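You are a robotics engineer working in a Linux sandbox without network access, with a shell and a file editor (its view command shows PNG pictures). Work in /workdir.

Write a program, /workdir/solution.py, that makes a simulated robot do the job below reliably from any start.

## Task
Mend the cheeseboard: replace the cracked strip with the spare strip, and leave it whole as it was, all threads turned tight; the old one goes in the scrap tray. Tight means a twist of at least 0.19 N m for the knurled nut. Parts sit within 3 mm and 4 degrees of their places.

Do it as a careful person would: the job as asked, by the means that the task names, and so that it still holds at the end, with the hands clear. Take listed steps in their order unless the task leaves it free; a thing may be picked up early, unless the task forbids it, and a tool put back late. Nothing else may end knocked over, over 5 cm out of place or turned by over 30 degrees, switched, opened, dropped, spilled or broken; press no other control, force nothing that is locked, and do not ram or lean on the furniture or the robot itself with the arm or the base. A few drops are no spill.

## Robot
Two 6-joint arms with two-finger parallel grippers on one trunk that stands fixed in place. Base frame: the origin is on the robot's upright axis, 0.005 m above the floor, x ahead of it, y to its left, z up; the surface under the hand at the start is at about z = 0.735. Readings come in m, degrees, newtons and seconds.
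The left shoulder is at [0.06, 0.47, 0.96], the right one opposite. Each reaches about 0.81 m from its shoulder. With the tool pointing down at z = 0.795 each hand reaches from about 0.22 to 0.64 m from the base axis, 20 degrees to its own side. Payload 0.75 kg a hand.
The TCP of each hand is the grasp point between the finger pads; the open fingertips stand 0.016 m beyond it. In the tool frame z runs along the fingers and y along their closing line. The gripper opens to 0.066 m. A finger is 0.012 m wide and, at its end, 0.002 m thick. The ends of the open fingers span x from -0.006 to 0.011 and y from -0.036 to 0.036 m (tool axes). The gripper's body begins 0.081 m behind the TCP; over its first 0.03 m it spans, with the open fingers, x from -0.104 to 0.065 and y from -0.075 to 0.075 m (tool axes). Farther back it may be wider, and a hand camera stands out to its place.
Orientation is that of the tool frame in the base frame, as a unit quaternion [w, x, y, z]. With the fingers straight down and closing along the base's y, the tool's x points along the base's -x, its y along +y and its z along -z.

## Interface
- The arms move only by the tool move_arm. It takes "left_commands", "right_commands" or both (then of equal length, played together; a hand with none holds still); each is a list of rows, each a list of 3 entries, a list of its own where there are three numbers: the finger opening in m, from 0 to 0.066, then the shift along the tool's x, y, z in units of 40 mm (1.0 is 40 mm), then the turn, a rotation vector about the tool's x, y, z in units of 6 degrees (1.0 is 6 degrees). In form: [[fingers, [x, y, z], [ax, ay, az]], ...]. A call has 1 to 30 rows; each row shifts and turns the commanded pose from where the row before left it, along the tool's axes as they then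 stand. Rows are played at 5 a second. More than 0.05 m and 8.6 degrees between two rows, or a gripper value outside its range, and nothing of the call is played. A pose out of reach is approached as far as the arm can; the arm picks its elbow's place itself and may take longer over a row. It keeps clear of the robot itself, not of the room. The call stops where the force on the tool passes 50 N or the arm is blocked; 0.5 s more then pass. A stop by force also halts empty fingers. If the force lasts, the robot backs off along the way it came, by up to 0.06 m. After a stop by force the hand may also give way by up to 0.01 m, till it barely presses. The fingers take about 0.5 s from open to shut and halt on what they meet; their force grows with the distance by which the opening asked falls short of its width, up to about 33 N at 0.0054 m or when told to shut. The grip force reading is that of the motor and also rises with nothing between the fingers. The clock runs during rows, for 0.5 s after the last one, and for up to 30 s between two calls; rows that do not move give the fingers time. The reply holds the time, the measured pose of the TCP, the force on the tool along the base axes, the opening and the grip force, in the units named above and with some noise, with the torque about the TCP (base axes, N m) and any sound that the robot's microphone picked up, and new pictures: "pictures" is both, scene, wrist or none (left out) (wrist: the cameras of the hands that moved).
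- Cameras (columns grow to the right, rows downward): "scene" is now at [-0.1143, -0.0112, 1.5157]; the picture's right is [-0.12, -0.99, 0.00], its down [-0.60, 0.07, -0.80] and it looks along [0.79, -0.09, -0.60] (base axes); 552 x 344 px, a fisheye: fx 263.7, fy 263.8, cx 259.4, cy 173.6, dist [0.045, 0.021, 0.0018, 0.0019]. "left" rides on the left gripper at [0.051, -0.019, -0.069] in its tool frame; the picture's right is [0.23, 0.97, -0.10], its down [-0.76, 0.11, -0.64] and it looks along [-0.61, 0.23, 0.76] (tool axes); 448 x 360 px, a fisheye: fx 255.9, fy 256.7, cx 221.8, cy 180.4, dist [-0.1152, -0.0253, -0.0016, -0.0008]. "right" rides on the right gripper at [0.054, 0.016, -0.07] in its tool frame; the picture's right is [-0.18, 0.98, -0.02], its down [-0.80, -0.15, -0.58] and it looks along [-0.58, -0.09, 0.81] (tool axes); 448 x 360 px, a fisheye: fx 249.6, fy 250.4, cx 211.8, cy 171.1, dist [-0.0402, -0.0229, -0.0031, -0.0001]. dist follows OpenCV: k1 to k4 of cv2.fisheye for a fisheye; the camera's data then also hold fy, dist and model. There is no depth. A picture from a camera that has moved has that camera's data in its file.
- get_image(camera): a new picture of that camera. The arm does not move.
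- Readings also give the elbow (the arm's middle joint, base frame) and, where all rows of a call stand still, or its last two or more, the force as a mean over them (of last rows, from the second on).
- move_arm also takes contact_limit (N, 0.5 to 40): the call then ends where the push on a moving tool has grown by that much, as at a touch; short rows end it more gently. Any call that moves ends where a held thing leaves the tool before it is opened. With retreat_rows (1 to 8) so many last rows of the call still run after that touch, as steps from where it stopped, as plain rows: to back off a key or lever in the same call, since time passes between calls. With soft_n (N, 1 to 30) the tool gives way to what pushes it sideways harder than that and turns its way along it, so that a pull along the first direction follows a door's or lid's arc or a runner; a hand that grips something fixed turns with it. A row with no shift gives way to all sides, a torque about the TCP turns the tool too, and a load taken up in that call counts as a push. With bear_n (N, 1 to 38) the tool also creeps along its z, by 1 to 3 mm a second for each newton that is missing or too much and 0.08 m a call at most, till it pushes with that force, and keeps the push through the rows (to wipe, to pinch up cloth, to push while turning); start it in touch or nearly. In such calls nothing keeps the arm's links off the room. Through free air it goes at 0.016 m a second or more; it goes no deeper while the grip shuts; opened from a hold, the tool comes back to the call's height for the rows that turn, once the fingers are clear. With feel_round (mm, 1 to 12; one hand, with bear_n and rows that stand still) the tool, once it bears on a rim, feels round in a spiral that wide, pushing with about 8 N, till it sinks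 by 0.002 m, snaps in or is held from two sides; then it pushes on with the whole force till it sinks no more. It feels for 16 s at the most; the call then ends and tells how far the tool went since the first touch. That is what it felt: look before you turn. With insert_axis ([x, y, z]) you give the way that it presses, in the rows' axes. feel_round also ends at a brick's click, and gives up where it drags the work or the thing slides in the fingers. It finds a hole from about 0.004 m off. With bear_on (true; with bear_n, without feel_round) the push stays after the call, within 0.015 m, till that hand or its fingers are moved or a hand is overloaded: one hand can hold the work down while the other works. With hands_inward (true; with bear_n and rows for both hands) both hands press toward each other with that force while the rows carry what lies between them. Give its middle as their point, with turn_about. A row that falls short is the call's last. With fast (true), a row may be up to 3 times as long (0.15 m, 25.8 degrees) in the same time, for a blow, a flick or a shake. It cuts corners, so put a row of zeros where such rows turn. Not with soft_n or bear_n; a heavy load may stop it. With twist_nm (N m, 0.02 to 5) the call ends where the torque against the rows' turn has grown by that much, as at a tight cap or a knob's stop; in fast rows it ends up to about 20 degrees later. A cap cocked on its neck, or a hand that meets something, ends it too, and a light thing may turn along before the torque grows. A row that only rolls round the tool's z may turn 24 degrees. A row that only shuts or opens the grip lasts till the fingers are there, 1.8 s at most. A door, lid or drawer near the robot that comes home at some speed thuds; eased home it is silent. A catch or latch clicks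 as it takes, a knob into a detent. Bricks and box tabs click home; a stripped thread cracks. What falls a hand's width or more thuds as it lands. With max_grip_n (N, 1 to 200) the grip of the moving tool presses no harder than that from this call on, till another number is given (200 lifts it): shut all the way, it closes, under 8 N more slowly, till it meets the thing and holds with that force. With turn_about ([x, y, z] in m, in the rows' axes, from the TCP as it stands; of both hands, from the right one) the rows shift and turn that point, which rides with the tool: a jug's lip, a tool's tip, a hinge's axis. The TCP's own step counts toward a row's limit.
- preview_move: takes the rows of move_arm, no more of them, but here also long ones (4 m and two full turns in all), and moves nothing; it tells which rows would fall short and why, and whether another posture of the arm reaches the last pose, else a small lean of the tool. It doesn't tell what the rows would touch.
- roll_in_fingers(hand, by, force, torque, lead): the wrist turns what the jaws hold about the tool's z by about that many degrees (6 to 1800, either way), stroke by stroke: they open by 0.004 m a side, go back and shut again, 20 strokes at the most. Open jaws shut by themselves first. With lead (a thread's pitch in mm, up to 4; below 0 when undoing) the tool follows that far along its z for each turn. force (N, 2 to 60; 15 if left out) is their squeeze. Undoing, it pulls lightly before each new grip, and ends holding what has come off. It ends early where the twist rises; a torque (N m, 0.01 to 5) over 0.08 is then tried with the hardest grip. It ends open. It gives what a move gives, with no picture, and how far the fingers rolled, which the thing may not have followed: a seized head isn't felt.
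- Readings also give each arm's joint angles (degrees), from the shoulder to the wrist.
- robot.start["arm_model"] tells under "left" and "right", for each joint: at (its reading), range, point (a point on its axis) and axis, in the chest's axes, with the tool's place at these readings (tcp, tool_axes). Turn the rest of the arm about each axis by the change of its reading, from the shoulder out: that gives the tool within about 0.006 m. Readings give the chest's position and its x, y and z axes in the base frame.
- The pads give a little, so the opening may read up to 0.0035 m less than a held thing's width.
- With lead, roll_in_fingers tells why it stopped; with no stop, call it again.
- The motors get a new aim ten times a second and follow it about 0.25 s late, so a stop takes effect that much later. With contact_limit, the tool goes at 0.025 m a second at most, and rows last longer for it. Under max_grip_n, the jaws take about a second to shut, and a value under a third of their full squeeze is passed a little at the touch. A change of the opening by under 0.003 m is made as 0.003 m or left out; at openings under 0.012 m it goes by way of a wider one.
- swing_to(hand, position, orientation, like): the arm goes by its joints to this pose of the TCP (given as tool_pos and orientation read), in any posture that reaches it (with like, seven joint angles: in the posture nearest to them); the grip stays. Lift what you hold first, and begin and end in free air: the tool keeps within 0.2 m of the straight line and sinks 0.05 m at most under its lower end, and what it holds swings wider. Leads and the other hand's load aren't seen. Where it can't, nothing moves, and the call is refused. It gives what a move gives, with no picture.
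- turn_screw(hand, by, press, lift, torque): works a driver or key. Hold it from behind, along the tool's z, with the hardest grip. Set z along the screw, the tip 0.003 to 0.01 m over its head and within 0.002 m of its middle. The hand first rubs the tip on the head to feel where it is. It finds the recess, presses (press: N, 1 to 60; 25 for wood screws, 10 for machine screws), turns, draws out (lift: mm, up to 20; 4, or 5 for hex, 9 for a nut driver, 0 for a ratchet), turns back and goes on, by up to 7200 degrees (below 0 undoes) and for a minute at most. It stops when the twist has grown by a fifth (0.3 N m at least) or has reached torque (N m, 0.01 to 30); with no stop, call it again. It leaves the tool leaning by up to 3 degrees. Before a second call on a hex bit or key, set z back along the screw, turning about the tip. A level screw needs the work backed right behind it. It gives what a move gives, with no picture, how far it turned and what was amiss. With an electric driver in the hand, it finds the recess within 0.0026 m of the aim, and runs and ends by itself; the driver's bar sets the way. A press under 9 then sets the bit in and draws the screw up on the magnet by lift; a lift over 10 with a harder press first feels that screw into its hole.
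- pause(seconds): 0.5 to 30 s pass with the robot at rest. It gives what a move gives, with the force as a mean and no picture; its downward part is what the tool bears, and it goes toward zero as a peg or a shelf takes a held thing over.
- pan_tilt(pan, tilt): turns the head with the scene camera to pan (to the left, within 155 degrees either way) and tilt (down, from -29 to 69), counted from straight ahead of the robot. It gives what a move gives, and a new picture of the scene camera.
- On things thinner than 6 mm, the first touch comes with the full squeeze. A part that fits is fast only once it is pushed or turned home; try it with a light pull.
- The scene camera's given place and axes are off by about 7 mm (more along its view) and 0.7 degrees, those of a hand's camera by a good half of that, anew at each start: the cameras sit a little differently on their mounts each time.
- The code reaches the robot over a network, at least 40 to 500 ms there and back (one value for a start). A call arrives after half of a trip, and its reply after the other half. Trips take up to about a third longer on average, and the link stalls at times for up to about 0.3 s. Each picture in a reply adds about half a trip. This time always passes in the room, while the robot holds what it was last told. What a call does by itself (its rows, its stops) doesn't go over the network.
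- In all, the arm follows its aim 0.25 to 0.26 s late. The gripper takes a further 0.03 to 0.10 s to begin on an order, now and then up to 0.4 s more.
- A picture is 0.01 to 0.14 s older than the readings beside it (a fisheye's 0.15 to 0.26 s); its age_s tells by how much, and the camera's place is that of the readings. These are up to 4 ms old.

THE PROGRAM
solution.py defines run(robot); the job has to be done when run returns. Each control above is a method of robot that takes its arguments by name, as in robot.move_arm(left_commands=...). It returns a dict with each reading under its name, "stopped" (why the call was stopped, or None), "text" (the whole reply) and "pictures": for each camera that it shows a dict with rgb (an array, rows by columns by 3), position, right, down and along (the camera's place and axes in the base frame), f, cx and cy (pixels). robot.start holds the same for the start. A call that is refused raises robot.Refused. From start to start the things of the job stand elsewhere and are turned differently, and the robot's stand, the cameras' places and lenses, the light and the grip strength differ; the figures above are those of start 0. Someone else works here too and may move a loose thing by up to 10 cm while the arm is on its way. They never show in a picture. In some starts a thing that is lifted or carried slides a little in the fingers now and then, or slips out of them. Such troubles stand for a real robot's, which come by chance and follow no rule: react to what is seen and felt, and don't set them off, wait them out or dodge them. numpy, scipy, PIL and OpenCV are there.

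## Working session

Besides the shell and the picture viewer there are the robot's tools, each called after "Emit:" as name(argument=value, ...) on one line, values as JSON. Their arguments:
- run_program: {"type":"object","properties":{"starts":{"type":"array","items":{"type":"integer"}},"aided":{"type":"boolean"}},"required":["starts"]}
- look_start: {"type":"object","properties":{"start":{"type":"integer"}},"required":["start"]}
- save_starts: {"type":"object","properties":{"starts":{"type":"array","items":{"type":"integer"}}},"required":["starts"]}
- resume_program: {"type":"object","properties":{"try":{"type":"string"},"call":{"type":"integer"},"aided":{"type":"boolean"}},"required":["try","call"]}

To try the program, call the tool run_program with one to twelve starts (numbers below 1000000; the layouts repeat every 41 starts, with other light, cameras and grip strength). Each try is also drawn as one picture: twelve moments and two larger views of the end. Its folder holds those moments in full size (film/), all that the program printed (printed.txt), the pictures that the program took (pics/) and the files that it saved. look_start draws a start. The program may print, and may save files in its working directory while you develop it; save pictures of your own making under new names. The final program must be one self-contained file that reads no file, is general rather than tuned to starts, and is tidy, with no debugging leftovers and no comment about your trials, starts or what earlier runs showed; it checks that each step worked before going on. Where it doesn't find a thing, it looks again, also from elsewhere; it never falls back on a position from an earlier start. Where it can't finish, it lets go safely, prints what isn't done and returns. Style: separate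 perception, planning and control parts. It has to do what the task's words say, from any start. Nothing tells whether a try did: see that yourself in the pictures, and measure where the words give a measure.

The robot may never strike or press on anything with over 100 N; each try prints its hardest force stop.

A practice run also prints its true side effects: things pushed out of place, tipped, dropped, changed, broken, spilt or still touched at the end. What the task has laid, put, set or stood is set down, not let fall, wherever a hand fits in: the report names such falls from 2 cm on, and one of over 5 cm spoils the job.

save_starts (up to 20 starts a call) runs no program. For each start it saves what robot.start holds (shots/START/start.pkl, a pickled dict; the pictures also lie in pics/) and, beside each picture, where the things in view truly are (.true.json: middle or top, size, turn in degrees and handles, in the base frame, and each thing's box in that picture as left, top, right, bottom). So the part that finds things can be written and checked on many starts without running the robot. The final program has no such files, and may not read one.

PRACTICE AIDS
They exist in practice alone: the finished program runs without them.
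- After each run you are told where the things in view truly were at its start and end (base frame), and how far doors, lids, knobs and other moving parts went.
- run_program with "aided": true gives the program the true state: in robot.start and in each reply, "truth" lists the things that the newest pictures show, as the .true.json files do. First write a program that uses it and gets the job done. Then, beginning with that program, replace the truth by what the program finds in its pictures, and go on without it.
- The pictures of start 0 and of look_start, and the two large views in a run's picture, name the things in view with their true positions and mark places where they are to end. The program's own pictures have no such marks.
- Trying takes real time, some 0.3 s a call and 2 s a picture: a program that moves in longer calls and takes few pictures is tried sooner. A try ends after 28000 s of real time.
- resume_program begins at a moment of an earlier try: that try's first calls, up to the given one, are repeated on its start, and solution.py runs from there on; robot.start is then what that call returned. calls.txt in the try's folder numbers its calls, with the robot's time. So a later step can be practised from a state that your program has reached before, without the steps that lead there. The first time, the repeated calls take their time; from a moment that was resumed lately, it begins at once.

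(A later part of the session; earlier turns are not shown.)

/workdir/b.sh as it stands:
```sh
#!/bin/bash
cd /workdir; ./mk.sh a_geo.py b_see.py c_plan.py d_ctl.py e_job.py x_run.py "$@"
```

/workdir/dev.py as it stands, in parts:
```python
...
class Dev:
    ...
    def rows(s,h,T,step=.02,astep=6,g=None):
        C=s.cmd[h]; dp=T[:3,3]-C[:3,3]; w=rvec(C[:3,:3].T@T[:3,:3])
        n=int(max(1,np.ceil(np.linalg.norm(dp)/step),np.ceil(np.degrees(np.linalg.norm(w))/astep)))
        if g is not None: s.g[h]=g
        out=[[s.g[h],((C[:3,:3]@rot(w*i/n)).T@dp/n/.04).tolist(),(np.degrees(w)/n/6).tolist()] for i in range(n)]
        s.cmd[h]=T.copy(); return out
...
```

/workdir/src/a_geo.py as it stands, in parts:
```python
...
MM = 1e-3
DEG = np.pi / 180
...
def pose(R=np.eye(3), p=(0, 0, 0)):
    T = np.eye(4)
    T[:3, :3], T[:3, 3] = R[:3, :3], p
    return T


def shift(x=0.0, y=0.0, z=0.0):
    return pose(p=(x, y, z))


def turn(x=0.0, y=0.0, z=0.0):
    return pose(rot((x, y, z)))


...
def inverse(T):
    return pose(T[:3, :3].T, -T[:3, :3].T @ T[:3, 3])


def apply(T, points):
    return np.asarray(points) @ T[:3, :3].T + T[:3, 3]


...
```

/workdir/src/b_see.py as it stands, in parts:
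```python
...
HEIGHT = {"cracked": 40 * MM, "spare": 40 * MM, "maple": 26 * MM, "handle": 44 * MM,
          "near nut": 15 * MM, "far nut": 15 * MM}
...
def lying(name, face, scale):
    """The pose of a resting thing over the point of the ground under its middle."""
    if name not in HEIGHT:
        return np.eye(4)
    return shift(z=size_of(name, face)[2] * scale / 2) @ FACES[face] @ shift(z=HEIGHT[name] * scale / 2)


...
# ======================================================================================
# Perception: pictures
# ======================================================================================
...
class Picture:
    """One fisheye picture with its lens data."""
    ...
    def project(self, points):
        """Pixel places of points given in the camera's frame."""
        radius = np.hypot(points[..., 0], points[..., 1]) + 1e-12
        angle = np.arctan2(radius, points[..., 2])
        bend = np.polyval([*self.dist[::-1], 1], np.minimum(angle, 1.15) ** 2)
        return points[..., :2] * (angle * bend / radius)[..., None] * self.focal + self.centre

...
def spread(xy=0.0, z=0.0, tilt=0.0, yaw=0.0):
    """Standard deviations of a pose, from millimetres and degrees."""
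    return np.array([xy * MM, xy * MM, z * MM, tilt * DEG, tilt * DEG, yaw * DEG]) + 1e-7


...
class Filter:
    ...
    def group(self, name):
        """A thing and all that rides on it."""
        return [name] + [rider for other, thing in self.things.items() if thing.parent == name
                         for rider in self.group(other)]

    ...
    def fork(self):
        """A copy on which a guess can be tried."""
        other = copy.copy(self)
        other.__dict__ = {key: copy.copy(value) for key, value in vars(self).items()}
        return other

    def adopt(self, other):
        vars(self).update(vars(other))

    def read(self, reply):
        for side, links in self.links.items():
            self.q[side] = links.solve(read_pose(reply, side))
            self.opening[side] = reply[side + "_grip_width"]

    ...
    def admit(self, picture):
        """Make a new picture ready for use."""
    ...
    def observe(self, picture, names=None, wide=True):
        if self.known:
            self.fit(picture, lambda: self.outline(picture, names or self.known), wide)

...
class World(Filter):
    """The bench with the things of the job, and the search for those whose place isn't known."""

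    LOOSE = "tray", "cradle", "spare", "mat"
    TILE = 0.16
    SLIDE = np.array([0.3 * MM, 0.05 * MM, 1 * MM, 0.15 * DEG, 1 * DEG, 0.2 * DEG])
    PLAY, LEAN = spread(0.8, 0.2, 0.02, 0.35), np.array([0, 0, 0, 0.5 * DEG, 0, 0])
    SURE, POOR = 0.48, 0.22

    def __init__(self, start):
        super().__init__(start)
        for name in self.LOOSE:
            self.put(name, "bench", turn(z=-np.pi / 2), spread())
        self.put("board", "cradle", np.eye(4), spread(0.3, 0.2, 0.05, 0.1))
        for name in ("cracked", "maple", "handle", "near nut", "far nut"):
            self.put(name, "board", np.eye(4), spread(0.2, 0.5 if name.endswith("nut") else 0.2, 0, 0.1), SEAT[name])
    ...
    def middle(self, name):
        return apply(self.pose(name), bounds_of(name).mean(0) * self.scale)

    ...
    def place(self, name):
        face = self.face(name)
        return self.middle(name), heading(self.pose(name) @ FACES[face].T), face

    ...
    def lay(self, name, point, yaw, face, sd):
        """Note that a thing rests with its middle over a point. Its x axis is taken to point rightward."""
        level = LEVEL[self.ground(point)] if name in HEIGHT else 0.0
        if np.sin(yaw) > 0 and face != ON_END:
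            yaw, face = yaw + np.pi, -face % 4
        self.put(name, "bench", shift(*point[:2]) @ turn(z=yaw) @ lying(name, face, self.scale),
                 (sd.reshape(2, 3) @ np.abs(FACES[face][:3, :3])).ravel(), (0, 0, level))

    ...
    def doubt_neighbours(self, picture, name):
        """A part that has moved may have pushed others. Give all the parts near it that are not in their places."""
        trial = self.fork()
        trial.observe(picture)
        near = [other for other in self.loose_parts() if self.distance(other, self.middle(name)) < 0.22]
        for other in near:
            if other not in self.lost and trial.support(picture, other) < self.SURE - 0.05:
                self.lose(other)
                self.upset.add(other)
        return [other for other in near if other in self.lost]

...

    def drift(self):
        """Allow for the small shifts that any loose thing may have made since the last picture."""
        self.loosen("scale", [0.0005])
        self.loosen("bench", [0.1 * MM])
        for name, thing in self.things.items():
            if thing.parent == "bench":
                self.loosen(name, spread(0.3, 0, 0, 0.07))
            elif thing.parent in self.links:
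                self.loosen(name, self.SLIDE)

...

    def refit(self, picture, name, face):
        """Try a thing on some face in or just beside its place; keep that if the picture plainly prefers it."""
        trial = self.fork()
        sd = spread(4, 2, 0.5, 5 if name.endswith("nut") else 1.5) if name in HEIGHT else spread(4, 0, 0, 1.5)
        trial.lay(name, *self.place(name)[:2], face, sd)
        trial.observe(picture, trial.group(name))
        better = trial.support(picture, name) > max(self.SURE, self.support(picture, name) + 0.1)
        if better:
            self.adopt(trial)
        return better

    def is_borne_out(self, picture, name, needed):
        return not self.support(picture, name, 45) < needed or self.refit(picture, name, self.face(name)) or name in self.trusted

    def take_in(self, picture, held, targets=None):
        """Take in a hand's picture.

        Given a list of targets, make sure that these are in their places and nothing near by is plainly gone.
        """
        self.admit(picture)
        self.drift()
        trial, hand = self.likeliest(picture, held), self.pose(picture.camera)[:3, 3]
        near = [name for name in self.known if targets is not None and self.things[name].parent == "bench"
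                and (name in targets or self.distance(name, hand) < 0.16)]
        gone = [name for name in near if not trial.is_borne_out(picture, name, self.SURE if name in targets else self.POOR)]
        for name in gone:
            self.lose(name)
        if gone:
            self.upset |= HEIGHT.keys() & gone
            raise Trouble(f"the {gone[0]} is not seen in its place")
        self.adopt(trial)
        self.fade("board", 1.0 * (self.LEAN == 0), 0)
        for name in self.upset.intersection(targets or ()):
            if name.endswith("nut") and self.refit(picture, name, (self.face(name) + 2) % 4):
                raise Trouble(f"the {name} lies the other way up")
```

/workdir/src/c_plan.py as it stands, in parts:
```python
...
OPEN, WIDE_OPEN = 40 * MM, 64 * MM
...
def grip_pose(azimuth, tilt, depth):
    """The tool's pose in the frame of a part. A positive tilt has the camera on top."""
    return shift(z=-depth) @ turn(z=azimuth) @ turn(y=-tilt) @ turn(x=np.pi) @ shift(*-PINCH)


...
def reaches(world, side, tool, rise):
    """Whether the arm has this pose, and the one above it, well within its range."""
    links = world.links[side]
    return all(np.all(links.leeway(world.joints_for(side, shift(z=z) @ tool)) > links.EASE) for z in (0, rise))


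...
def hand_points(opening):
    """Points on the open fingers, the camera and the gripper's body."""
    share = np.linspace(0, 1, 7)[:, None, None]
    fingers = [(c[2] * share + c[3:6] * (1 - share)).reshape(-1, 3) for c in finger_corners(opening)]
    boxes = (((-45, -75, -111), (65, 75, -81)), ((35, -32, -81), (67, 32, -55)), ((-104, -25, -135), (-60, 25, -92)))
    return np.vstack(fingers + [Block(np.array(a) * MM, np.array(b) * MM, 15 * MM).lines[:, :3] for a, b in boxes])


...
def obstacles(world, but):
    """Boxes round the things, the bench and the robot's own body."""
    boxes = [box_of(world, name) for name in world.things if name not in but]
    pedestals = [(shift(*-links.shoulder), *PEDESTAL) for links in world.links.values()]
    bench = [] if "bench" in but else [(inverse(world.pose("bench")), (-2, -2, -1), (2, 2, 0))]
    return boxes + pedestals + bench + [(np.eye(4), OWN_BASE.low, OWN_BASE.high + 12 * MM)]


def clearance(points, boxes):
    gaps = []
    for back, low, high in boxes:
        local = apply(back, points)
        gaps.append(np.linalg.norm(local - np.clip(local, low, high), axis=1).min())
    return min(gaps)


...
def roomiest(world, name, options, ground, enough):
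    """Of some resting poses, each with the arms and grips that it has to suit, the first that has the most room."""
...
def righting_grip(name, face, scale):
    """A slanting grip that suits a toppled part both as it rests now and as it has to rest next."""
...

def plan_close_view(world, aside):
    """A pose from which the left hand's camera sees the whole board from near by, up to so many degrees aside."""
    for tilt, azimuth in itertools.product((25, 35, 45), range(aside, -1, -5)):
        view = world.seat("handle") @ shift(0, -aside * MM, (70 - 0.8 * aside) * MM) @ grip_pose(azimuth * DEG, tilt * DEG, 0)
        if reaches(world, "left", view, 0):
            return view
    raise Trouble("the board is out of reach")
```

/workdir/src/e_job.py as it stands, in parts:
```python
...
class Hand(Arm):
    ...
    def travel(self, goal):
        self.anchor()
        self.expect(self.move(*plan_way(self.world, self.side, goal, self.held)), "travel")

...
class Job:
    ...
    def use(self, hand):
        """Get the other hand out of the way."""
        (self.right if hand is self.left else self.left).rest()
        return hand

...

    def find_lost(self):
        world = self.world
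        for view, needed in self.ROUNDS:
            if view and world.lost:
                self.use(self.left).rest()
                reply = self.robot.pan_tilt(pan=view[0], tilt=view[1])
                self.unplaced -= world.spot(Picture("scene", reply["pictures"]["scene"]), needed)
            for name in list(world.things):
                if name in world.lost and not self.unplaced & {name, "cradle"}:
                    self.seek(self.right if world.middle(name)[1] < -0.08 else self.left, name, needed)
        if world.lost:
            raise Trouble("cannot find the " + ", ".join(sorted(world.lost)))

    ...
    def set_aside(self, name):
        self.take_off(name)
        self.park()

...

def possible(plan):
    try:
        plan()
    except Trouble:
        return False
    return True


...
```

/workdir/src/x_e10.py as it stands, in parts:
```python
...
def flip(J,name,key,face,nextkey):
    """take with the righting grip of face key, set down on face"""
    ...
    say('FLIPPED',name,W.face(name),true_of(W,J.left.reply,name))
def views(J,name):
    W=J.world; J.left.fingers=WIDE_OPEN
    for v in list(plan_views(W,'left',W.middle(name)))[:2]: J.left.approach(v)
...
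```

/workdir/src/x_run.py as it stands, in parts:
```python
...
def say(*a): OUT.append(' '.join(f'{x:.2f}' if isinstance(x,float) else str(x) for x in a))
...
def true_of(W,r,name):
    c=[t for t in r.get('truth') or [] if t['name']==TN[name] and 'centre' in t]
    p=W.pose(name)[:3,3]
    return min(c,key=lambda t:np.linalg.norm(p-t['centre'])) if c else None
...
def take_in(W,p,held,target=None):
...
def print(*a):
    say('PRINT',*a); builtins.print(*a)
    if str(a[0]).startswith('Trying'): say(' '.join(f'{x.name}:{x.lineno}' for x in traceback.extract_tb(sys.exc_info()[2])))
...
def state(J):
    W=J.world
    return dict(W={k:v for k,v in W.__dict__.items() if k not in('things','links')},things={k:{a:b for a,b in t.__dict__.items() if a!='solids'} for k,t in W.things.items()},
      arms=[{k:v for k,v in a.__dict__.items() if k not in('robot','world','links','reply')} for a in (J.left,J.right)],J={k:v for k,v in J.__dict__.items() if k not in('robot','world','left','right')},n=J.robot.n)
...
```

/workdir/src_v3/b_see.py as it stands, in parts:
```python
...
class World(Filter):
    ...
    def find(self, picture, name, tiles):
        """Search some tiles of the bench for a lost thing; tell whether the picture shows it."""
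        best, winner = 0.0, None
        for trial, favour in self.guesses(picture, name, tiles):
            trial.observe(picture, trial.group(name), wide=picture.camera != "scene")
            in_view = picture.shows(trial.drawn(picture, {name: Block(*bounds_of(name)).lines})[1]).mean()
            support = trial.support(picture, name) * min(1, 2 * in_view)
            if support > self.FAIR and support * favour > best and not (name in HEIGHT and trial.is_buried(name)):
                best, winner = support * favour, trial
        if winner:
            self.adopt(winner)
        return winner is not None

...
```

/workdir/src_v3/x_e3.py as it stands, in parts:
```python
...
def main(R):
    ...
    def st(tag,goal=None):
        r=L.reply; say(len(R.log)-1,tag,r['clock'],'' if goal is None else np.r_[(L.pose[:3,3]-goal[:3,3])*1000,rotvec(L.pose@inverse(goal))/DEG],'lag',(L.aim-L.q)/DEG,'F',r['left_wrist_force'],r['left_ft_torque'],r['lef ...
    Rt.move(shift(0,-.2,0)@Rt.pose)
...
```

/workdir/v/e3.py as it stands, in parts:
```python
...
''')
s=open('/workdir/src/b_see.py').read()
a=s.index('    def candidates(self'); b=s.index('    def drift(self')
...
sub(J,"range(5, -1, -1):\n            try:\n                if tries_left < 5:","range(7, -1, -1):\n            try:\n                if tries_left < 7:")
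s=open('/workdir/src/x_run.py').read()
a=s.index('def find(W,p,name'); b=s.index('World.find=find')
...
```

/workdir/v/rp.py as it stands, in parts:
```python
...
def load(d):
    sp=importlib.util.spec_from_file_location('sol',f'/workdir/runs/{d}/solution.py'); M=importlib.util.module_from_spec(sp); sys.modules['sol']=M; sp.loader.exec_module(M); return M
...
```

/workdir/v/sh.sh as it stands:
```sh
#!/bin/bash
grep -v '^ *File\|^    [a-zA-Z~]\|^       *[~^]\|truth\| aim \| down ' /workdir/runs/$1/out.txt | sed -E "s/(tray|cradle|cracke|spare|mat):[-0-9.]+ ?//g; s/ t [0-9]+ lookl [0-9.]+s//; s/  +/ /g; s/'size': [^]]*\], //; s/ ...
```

```bash
cd /workdir && v/sh.sh 032_start118 125 | grep 'FLIP\|TOPP\|FETCH\|GOT\|find \|PRINT\|STOP\|TEXT\|hold' | sed 's/^\([0-9]*\) .*| hold/\1 hold/; s/.name.: //; s/, .foot.*//; s/ moved \[0. 0. 0.\].*//' | uniq | head -80
```

```text
344 hold [ 1.8 0.06 -10.72 -0. -41.95 0.35]
348 hold [ 1.78 0.05 -10.06 0.03 -41.57 0.34]
FLIPPED handle 4 {'handle strip', 'centre': [0.495, 0.386, 0.851], 'yaw': 58.0, 'tilt': 90
366 hold [ 1.11 -0.78 -21.77 -85.56 -32.71 32.8 ]
369 hold [ 1.08 -0.89 -21.82 -85.57 -32.68 32.96]
FLIPPED handle 1 {'handle strip', 'centre': [0.353, 0.348, 0.753], 'yaw': -93.0, 'tilt': 90
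388 hold [ 2.23 0.19 -7.86 0.21 -41.83 0.03]
391 hold [ 0.12 -2.29 -8.38 -32.35 -32.86 -85.6 ]
FLIPPED near nut 1 {'knurled nut', 'centre': [0.375, 0.49, 0.754], 'yaw': -154.0, 'tilt': 90
410 hold [ 1.89 0.22 -7.22 0.07 -42.17 0. ]
413 hold [ 0.19 -1.99 -7.54 -32.81 -33.04 -85.56]
FLIPPED far nut 3 {'knurled nut', 'centre': [0.484, 0.483, 0.754], 'yaw': 177.0, 'tilt': 90
431 hold [ -0.16 -1.97 -2.49 -99.36 -98.65 -44.17]
434 hold [ -0.25 -1.91 -2.59 -99.25 -98.98 -44.79]
FLIPPED far nut 2 {'knurled nut', 'centre': [0.505, 0.483, 0.749], 'yaw': -120.0, 'tilt': 180
TOPPLED 443
FETCH near nut
PRINT Trying again, as the handle is not seen in its place.
 find left handle False
 find left near nut False
 find left handle True moved [-19. 20. -11.] yaw -93 face 1 support 0.65 
 find left near nut True moved [108. 14. 5.] yaw -58 face 1 support 0.56 
 find left far nut True moved [-23. 19. 5.] yaw -58 face 1 support 0.56 
 find left near nut True moved [108. 14. 5.] yaw -58 face 1 support 0.56 
 find left far nut True moved [-23. 18. 4.] yaw -58 face 1 support 0.56 
 find left near nut False
 find left near nut True moved [109. 15. 0.] yaw -164 face 2 support 0.48 
 find left far nut True moved [ 1. 1. -5.] yaw -104 face 2 support 0.48 
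 find left near nut False
 find left handle True moved [-7. 13. 0.] yaw -94 face 1 support 0.48 
 find left near nut False
 find left handle False
 find left near nut False
 find scene handle True moved [ 6. -15. 1.] yaw -91 face 1 support 0.46 
 find scene near nut True moved [-26. 21. -1.] yaw -179 face 0 support 0.44 
 find left handle True moved [2. 2. 1.] yaw -93 face 1 support 0.46 
 find left near nut True moved [4. 2. 0.] yaw -179 face 0 support 0.48 
 find left handle True moved [2. 2. 1.] yaw -93 face 1 support 0.46 
483 hold [-0.43 -0.03 -8.38 0.41 0.58 -0. ]
GOT {'knurled nut', 'centre': [0.376, 0.489, 0.768], 'yaw': -154.0, 'tilt': 90
486 hold [-0.75 0.26 -8.92 0.71 4.49 -0. ]
FETCH far nut
PRINT Trying again, as the far nut lies the other way up.
PRINT Trying again, as the far nut is not seen in its place.
 find left near nut True moved [ 47. -17. -1.] yaw -179 face 0 support 0.70 
 find left far nut True moved [ 2. -0. -1.] yaw -179 face 0 support 0.70 
 find left near nut False
 find scene near nut False
 find left near nut False
 find left far nut False
 find left near nut True moved [ 47. -18. -1.] yaw -179 face 0 support 0.67 
 find left far nut True moved [-0. -1. -1.] yaw -179 face 0 support 0.67 
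 find left near nut False
 find scene near nut False
 find left near nut False
 find left near nut True moved [ 47. -18. 0.] yaw -179 face 2 support 0.42 
 find left far nut True moved [-0. -0. 1.] yaw -104 face 2 support 0.42 
 find left near nut False
 find scene near nut False
 find left near nut False
 find left near nut True moved [ 44. -16. -0.] yaw -179 face 0 support 0.40 
 find left far nut True moved [-3. 1. -1.] yaw -179 face 0 support 0.40 
 find left near nut False
PRINT Trying again, as cannot find the near nut.
 find left near nut False
 find left far nut False
 find left near nut True moved [ 48. -17. -1.] yaw -179 face 0 support 0.69 
 find left far nut True moved [ 3. -0. -1.] yaw -179 face 0 support 0.69 
 find left near nut False
 find scene near nut False
 find left near nut False
 find left far nut False
 find left near nut True moved [ 48. -17. -1.] yaw -179 face 0 support 0.70 
 find left far nut True moved [-0. -0. -1.] yaw -179 face 0 support 0.70 
 find left near nut True moved [-2. 1. 5.] yaw -127 face 3 support 0.44 
605 hold [ -3.96 -0.14 -11.02 -0.94 47.67 0.13]
GOT {'knurled nut', 'centre': [0.504, 0.485, 0.761], 'yaw': -120.0, 'tilt': 180
608 hold [ -3.92 -0.19 -11.2 -0.92 47.2 0.13]
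FETCH handle
626 hold [ 2.62 0.49 -21.78 -85.5 -33.07 33.15]
```

```bash
cd /workdir && cat > v/nv.py <<'E'
import pickle,cv2,numpy as np
log=pickle.load(open('/workdir/runs/032_start118/log.pkl','rb')); rows={0:[],90:[],180:[]}
for n,(f,k,r) in enumerate(log):
    if 'left' not in r['pictures'] or r['left_grip_width']<.03: continue
    for t in r['truth']:
        if t['name']=='knurled nut' and t.get('tilt') in rows:
            import sys; sys.path.insert(0,'/workdir/src'); from b_see import *
            p=Picture('left',r['pictures']['left']); c=apply(inverse(p.stated),t['centre']); u=p.project(c); d=np.linalg.norm(c)
            h=int(256*.022/d+12)
            if d<.45 and h<u[0]<448-h and h<u[1]<360-h and abs(u[0]-222)<130:
                im=cv2.resize(p.rgb[int(u[1])-h:int(u[1])+h,int(u[0])-h:int(u[0])+h,::-1],(150,150),interpolation=cv2.INTER_CUBIC)
                cv2.putText(im,f'{n+331} {d:.2f}',(2,12),0,.45,(0,255,255)); rows[t['tilt']].append((d,im))
out=[]
for v in rows.values():
    v.sort(key=lambda e:e[0]); out.append(np.hstack([v[i][1] for i in np.linspace(0,len(v)-1,9).astype(int)]))
cv2.imwrite('/workdir/v/m.jpg',np.vstack(out))
E
python3 v/nv.py
```

```text
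(no output)
```

View /workdir/v/m.jpg

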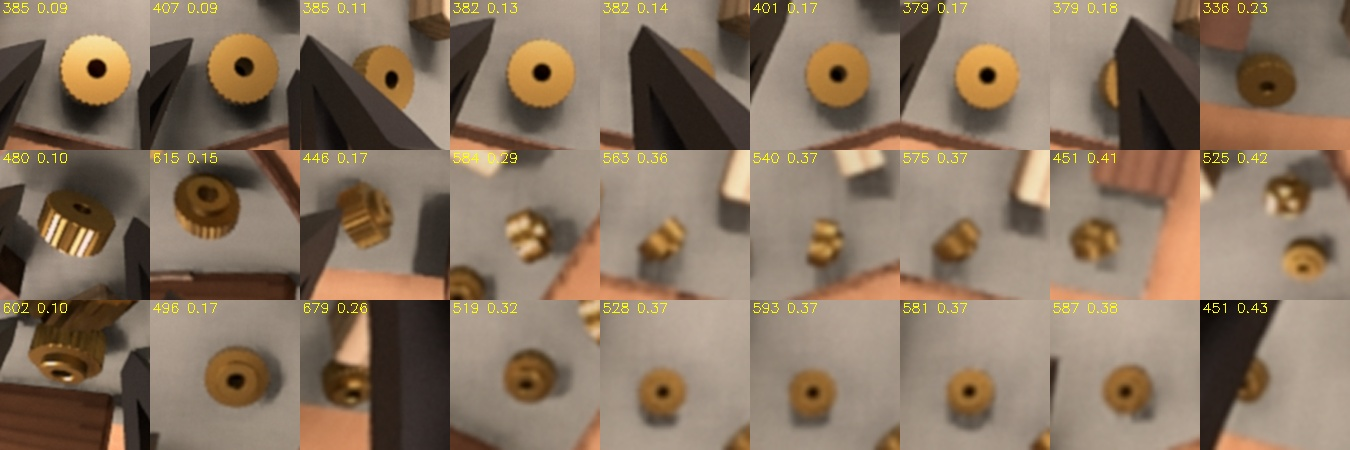

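```bash
cd /workdir && cat > v/e4.py <<'E'
import sys; sys.path.insert(0,'/workdir/v'); from ed import sub
A,B,C,J='a_geo.py','b_see.py','c_plan.py','e_job.py'
s=open('/workdir/src/b_see.py').read()
a=s.index('        for name in self.upset.intersection'); s=s[:a]
a=s.index('    def refit(self'); b=s.index('    def take_in(self')
s=s[:a]+'''    def is_borne_out(self, picture, name, needed):
        """Whether a picture shows a thing in its place or, as is then noted, just beside it."""
        if not self.support(picture, name, 45) < needed:
            return True
        trial = self.fork()
        trial.lay(name, *self.place(name), spread(4, 2, 0.5, 1.5) if name in HEIGHT else spread(4, 0, 0, 1.5))
        trial.observe(picture, trial.group(name))
        if trial.support(picture, name) > max(self.SURE, self.support(picture, name) + 0.1):
            self.adopt(trial)
            return True
        return name in self.trusted

'''+s[b:]
s=s.replace('''    def drift(self):''','''    def tell_face(self, name, sights):
        """Find how a nut rests from some readings with close pictures; tell whether they show it at all."""
        results = []
        for face, yaw in [(0, 0), (2, 0)] + [(1, yaw * DEG) for yaw in range(0, 360, 30)]:
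            trial, supports = self.fork(), []
            trial.lay(name, self.middle(name), yaw, face, spread(4, 1, 1, 15))
            for reply, picture in sights:
                trial.read(reply)
                trial.admit(picture)
                trial.observe(picture, [other for other in trial.known if other != name])
                trial.observe(picture, [name])
                supports.append(trial.support(picture, name))
            results.append((np.nan_to_num(supports, nan=self.POOR).mean(), trial))
            self.dbg(face, yaw, supports, trial)
        support, trial = max(results, key=lambda result: result[0])
        if support > self.FAIR:
            self.adopt(trial)
            self.upset.discard(name)
            self.trusted.add(name)
        return support > self.FAIR

    def drift(self):''').replace("    SURE, POOR = 0.48, 0.22","    SURE, FAIR, POOR = 0.48, 0.4, 0.22").replace("self.SURE - 0.05","self.FAIR")
open('/workdir/src/b_see.py','w').write(s)
sub(C,'''def plan_close_view(''','''def plan_slant_views(world, point):
    """Poses from which the left hand's camera sees a point aslant and from near by, each from another side."""
    boxes, hand = obstacles(world, ()), hand_points(WIDE_OPEN)
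    for quarter in range(0, 360, 90):
        for back, tilt, azimuth in itertools.product((50, 80, 120), (-28, -15), range(quarter, quarter + 90, 30)):
            tool = shift(*point) @ grip_pose(azimuth * DEG, tilt * DEG, 0) @ shift(z=-back * MM)
            if reaches(world, "left", tool, 0) and clearance(apply(tool, hand), boxes) > 18 * MM:
                yield tool
                break


def plan_close_view(''')
sub(J,'''    def find_lost(self):''','''    def examine(self, name):
        """Look closely at a nut that may have toppled; tell whether it is there."""
        world, left, sights = self.world, self.use(self.left), []
        left.fingers = WIDE_OPEN
        for view in plan_slant_views(world, world.middle(name)):
            if possible(plan_way, world, "left", view, None):
                left.travel(view)
                picture = left.picture()
                sights.append((left.reply, picture))
        return not sights or world.tell_face(name, sights)

    def find_lost(self):''')
sub(J,'''def possible(plan):
    try:
        plan()''','''def possible(plan, *arguments):
    try:
        plan(*arguments)''')
s=open('/workdir/src/e_job.py').read()
import re
s=re.sub(r'possible\(lambda: ([\w.]+)\((.*?)\)\)',r'possible(\1, \2)',s)
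open('/workdir/src/e_job.py','w').write(s)
open('/workdir/src/x_run.py','a').write("World.dbg=lambda W,f,y,s,T:say('   face',f,round(y/DEG),np.array(s),float(np.nanmean(s)))\n")
E
python3 v/e4.py; grep -n 'possible(' src/e_job.py | cut -c1-140; python3 - <<'E'
s=open('/workdir/src/x_e10.py').read()
s=s[:s.index('def views')]+'''def ex(J,n):
    W=J.world; keep=W.fork(); say('EXAMINE',n,W.face(n),J.robot.n); S=pickle.dumps(state(J)); a=len(J.robot.log)
    J.examine(n); say('RESULT',W.face(n),true_of(W,J.left.reply,n)); DATA.append((n,S,[r for f,k,r in J.robot.log[a:] if r['pictures']])); pickle.dump(DATA,open('faces.pkl','wb'))
    W.adopt(keep); W.read(J.left.reply)
DATA=[]
def experiment(J,i):
    J.use(J.left); n='far nut'; ex(J,n); flip(J,n,1,1,2); ex(J,n); flip(J,n,2,2,2); ex(J,n)
    global plan_parking
    def plan_parking(world,name,grip,face):
        grips=[('left',grip)]+[('left',righting_grip(name,face,world.scale))]*(face==1)
        return roomiest(world,name,[(shift(x,y)@world.pose('bench')@turn(z=a*DEG)@lying(name,face,world.scale),grips) for x in(.34,.31,.28) for y in(.2,.15,.1,.05) for a in range(0,360,30)],None,.016)[0]
    n='near nut'; J.set_aside(n); ex(J,n); flip(J,n,1,1,2); ex(J,n); flip(J,n,2,2,2); ex(J,n)
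    return True
'''
open('/workdir/src/x_e11.py','w').write(s)
E
./ck.sh 028_start118 6; ./b.sh x_ck.py x_e11.py
```

```text
388:            if possible(plan_way, world, "left", view, None):
450:        if world.is_fitted(name) or not (right.held or self.in_tray(name) or possible(right_grip)):
452:        if left.held and possible(self.into_tray, left):
471:            if not possible(plan_grip, world, "left", name, grips):
485:            if gaps[other] < 40 * MM and possible(plan_grip, world, "left", other, grips):
551:def possible(plan, *arguments):
call 331
```

Emit:
resume_program(try="028_start118", call=331, aided=true)

```text
start 118: the program ran to its end; ended at 1194 s after 195 calls; force stops 0; side effects: none; picture: runs/033_start118/film.png
truly, at the start (base frame, m): rod strip middle [0.482, 0.09, 0.841], turned -94.0 degrees; padauk board strip middle [0.482, 0.09, 0.783], turned -94.0 degrees; maple board strip middle [0.482, 0.09, 0.803], turned -94.0 degrees; spare strip middle [0.56, 0.381, 0.762], turned -94.0 degrees; maple board strip middle [0.482, 0.09, 0.869], turned -94.0 degrees; handle strip middle [0.482, 0.09, 0.904], turned -94.0 degrees; knurled nut middle [0.487, 0.165, 0.933], turned -94.0 degrees; knurled nut middle [0.478, 0.016, 0.933], turned -94.0 degrees; cracked strip middle [0.482, 0.09, 0.836], turned -94.0 degrees; scrap tray top [0.333, -0.21, 0.737], turned -100.0 degrees; scrap tray middle [0.333, -0.21, 0.753], turned -100.0 degrees; board cradle middle [0.482, 0.09, 0.75], turned -94.0 degrees
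truly, at the end (base frame, m): rod strip middle [0.483, 0.091, 0.841], turned -94.0 degrees; padauk board strip middle [0.482, 0.091, 0.783], turned -93.0 degrees; maple board strip middle [0.482, 0.091, 0.803], turned -94.0 degrees; spare strip middle [0.561, 0.381, 0.762], turned -94.0 degrees; maple board strip middle [0.406, 0.365, 0.755], turned -95.0 degrees; handle strip middle [0.471, 0.359, 0.764], turned -93.0 degrees; knurled nut middle [0.34, 0.205, 0.74], turned -74.0 degrees; knurled nut middle [0.381, 0.49, 0.749], turned -27.0 degrees; cracked strip middle [0.336, -0.209, 0.757], turned -101.0 degrees; scrap tray top [0.333, -0.21, 0.737], turned -100.0 degrees; board cradle middle [0.482, 0.09, 0.75], turned -94.0 degrees; repair parts board middle [0.472, 0.387, 0.74], turned -94.0 degrees; scrap tray middle [0.333, -0.21, 0.753], turned -100.0 degrees; leaflet middle [0.756, 0.021, 0.865], turned -89.0 degrees
end 526
```

```bash
cd /workdir && cat > v/fs.py <<'E'
import sys,re
def show(lines):
    side=[]
    for l in lines:
        l=l.strip()
        if l.startswith('face 1'): side.append((float(l.split()[-1]),l))
        elif l.startswith(('face','EXAM')): print(l,end=' | ')
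        elif l.startswith('RESULT'): print(max(side)[1] if side else '',l[:9],re.findall(r"'tilt': \d+",l)); side=[]
if __name__=='__main__': show(open(f'/workdir/runs/{sys.argv[1]}/out.txt'))
E
python3 v/fs.py 033_start118
```

```text
EXAMINE far nut 0 333 | face 0 0 [0.78 0.88 0.55 0.66] 0.72 | face 2 0 [0.36 0.17 0.13 0.05] 0.18 | face 1 90 [ 0.64 -0.04  0.21  0.03] 0.21 RESULT 0  ["'tilt': 0"]
EXAMINE far nut 3 370 | face 0 0 [ 0.47  0.    0.06 -0.  ] 0.13 | face 2 0 [0.25 0.03 0.11 0.13] 0.13 | face 1 180 [0.67 0.56 0.36 0.38] 0.49 RESULT 3  ["'tilt': 90"]
EXAMINE far nut 2 406 | face 0 0 [0.59 0.64 0.49 0.48] 0.55 | face 2 0 [0.65 0.71 0.47 0.45] 0.57 | face 1 300 [ 0.34  0.03  0.42 -0.03] 0.19 RESULT 2  ["'tilt': 180"]
EXAMINE near nut 0 445 | face 0 0 [0.65 0.57 0.68 0.55] 0.61 | face 2 0 [0.31 0.28 0.39 0.31] 0.33 | face 1 180 [0.54 0.21 0.01 0.04] 0.20 RESULT 0  ["'tilt': 0"]
EXAMINE near nut 3 478 | face 0 0 [0.38 0.04 0.09 0.01] 0.13 | face 2 0 [0.24 0.18 0.23 0.08] 0.18 | face 1 30 [0.49 0.57 0.62 0.53] 0.55 RESULT 1  ["'tilt': 90"]
EXAMINE near nut 2 513 | face 0 0 [0.34 0.34 0.45 0.43] 0.39 | face 2 0 [0.59 0.59 0.53 0.39] 0.52 | face 1 210 [0.37 0.36 0.03 0.19] 0.24 RESULT 2  ["'tilt': 180"]
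```

```bash
cd /workdir; ls; wc -l src/*.py; cat b.sh mk.sh
```

```text
__pycache__
b.sh
ck.sh
dev.py
exp1.py
exp2.py
geomfit.py
hand.py
jt.py
kin.py
lagfit.py
lg.py
mk.sh
mock.py
mockall.sh
mont.py
pics
plate.py
plate2.py
replay.py
runs
shots
solution.py
src
src_v1
src_v2
src_v3
start0
strokes.py
truth.py
v
vis0.py
   135 src/a_geo.py
   905 src/b_see.py
   309 src/c_plan.py
   106 src/d_ctl.py
   570 src/e_job.py
     2 src/x_ck.py
    33 src/x_dev.py
    38 src/x_e10.py
    33 src/x_e11.py
    35 src/x_e3.py
    18 src/x_e4.py
    40 src/x_e5.py
    14 src/x_e6.py
    23 src/x_e7.py
     1 src/x_e8.py
    18 src/x_e9.py
   100 src/x_run.py
  2380 total
#!/bin/bash
cd /workdir; ./mk.sh a_geo.py b_see.py c_plan.py d_ctl.py e_job.py x_run.py "$@"
#!/bin/bash
# concatenate development modules from src/ into solution.py
cd /workdir/src; cat "$@" | grep -v -E '^from [a-z]_[a-z_0-9]* import' > /workdir/solution.py
python3 -m py_compile /workdir/solution.py
```

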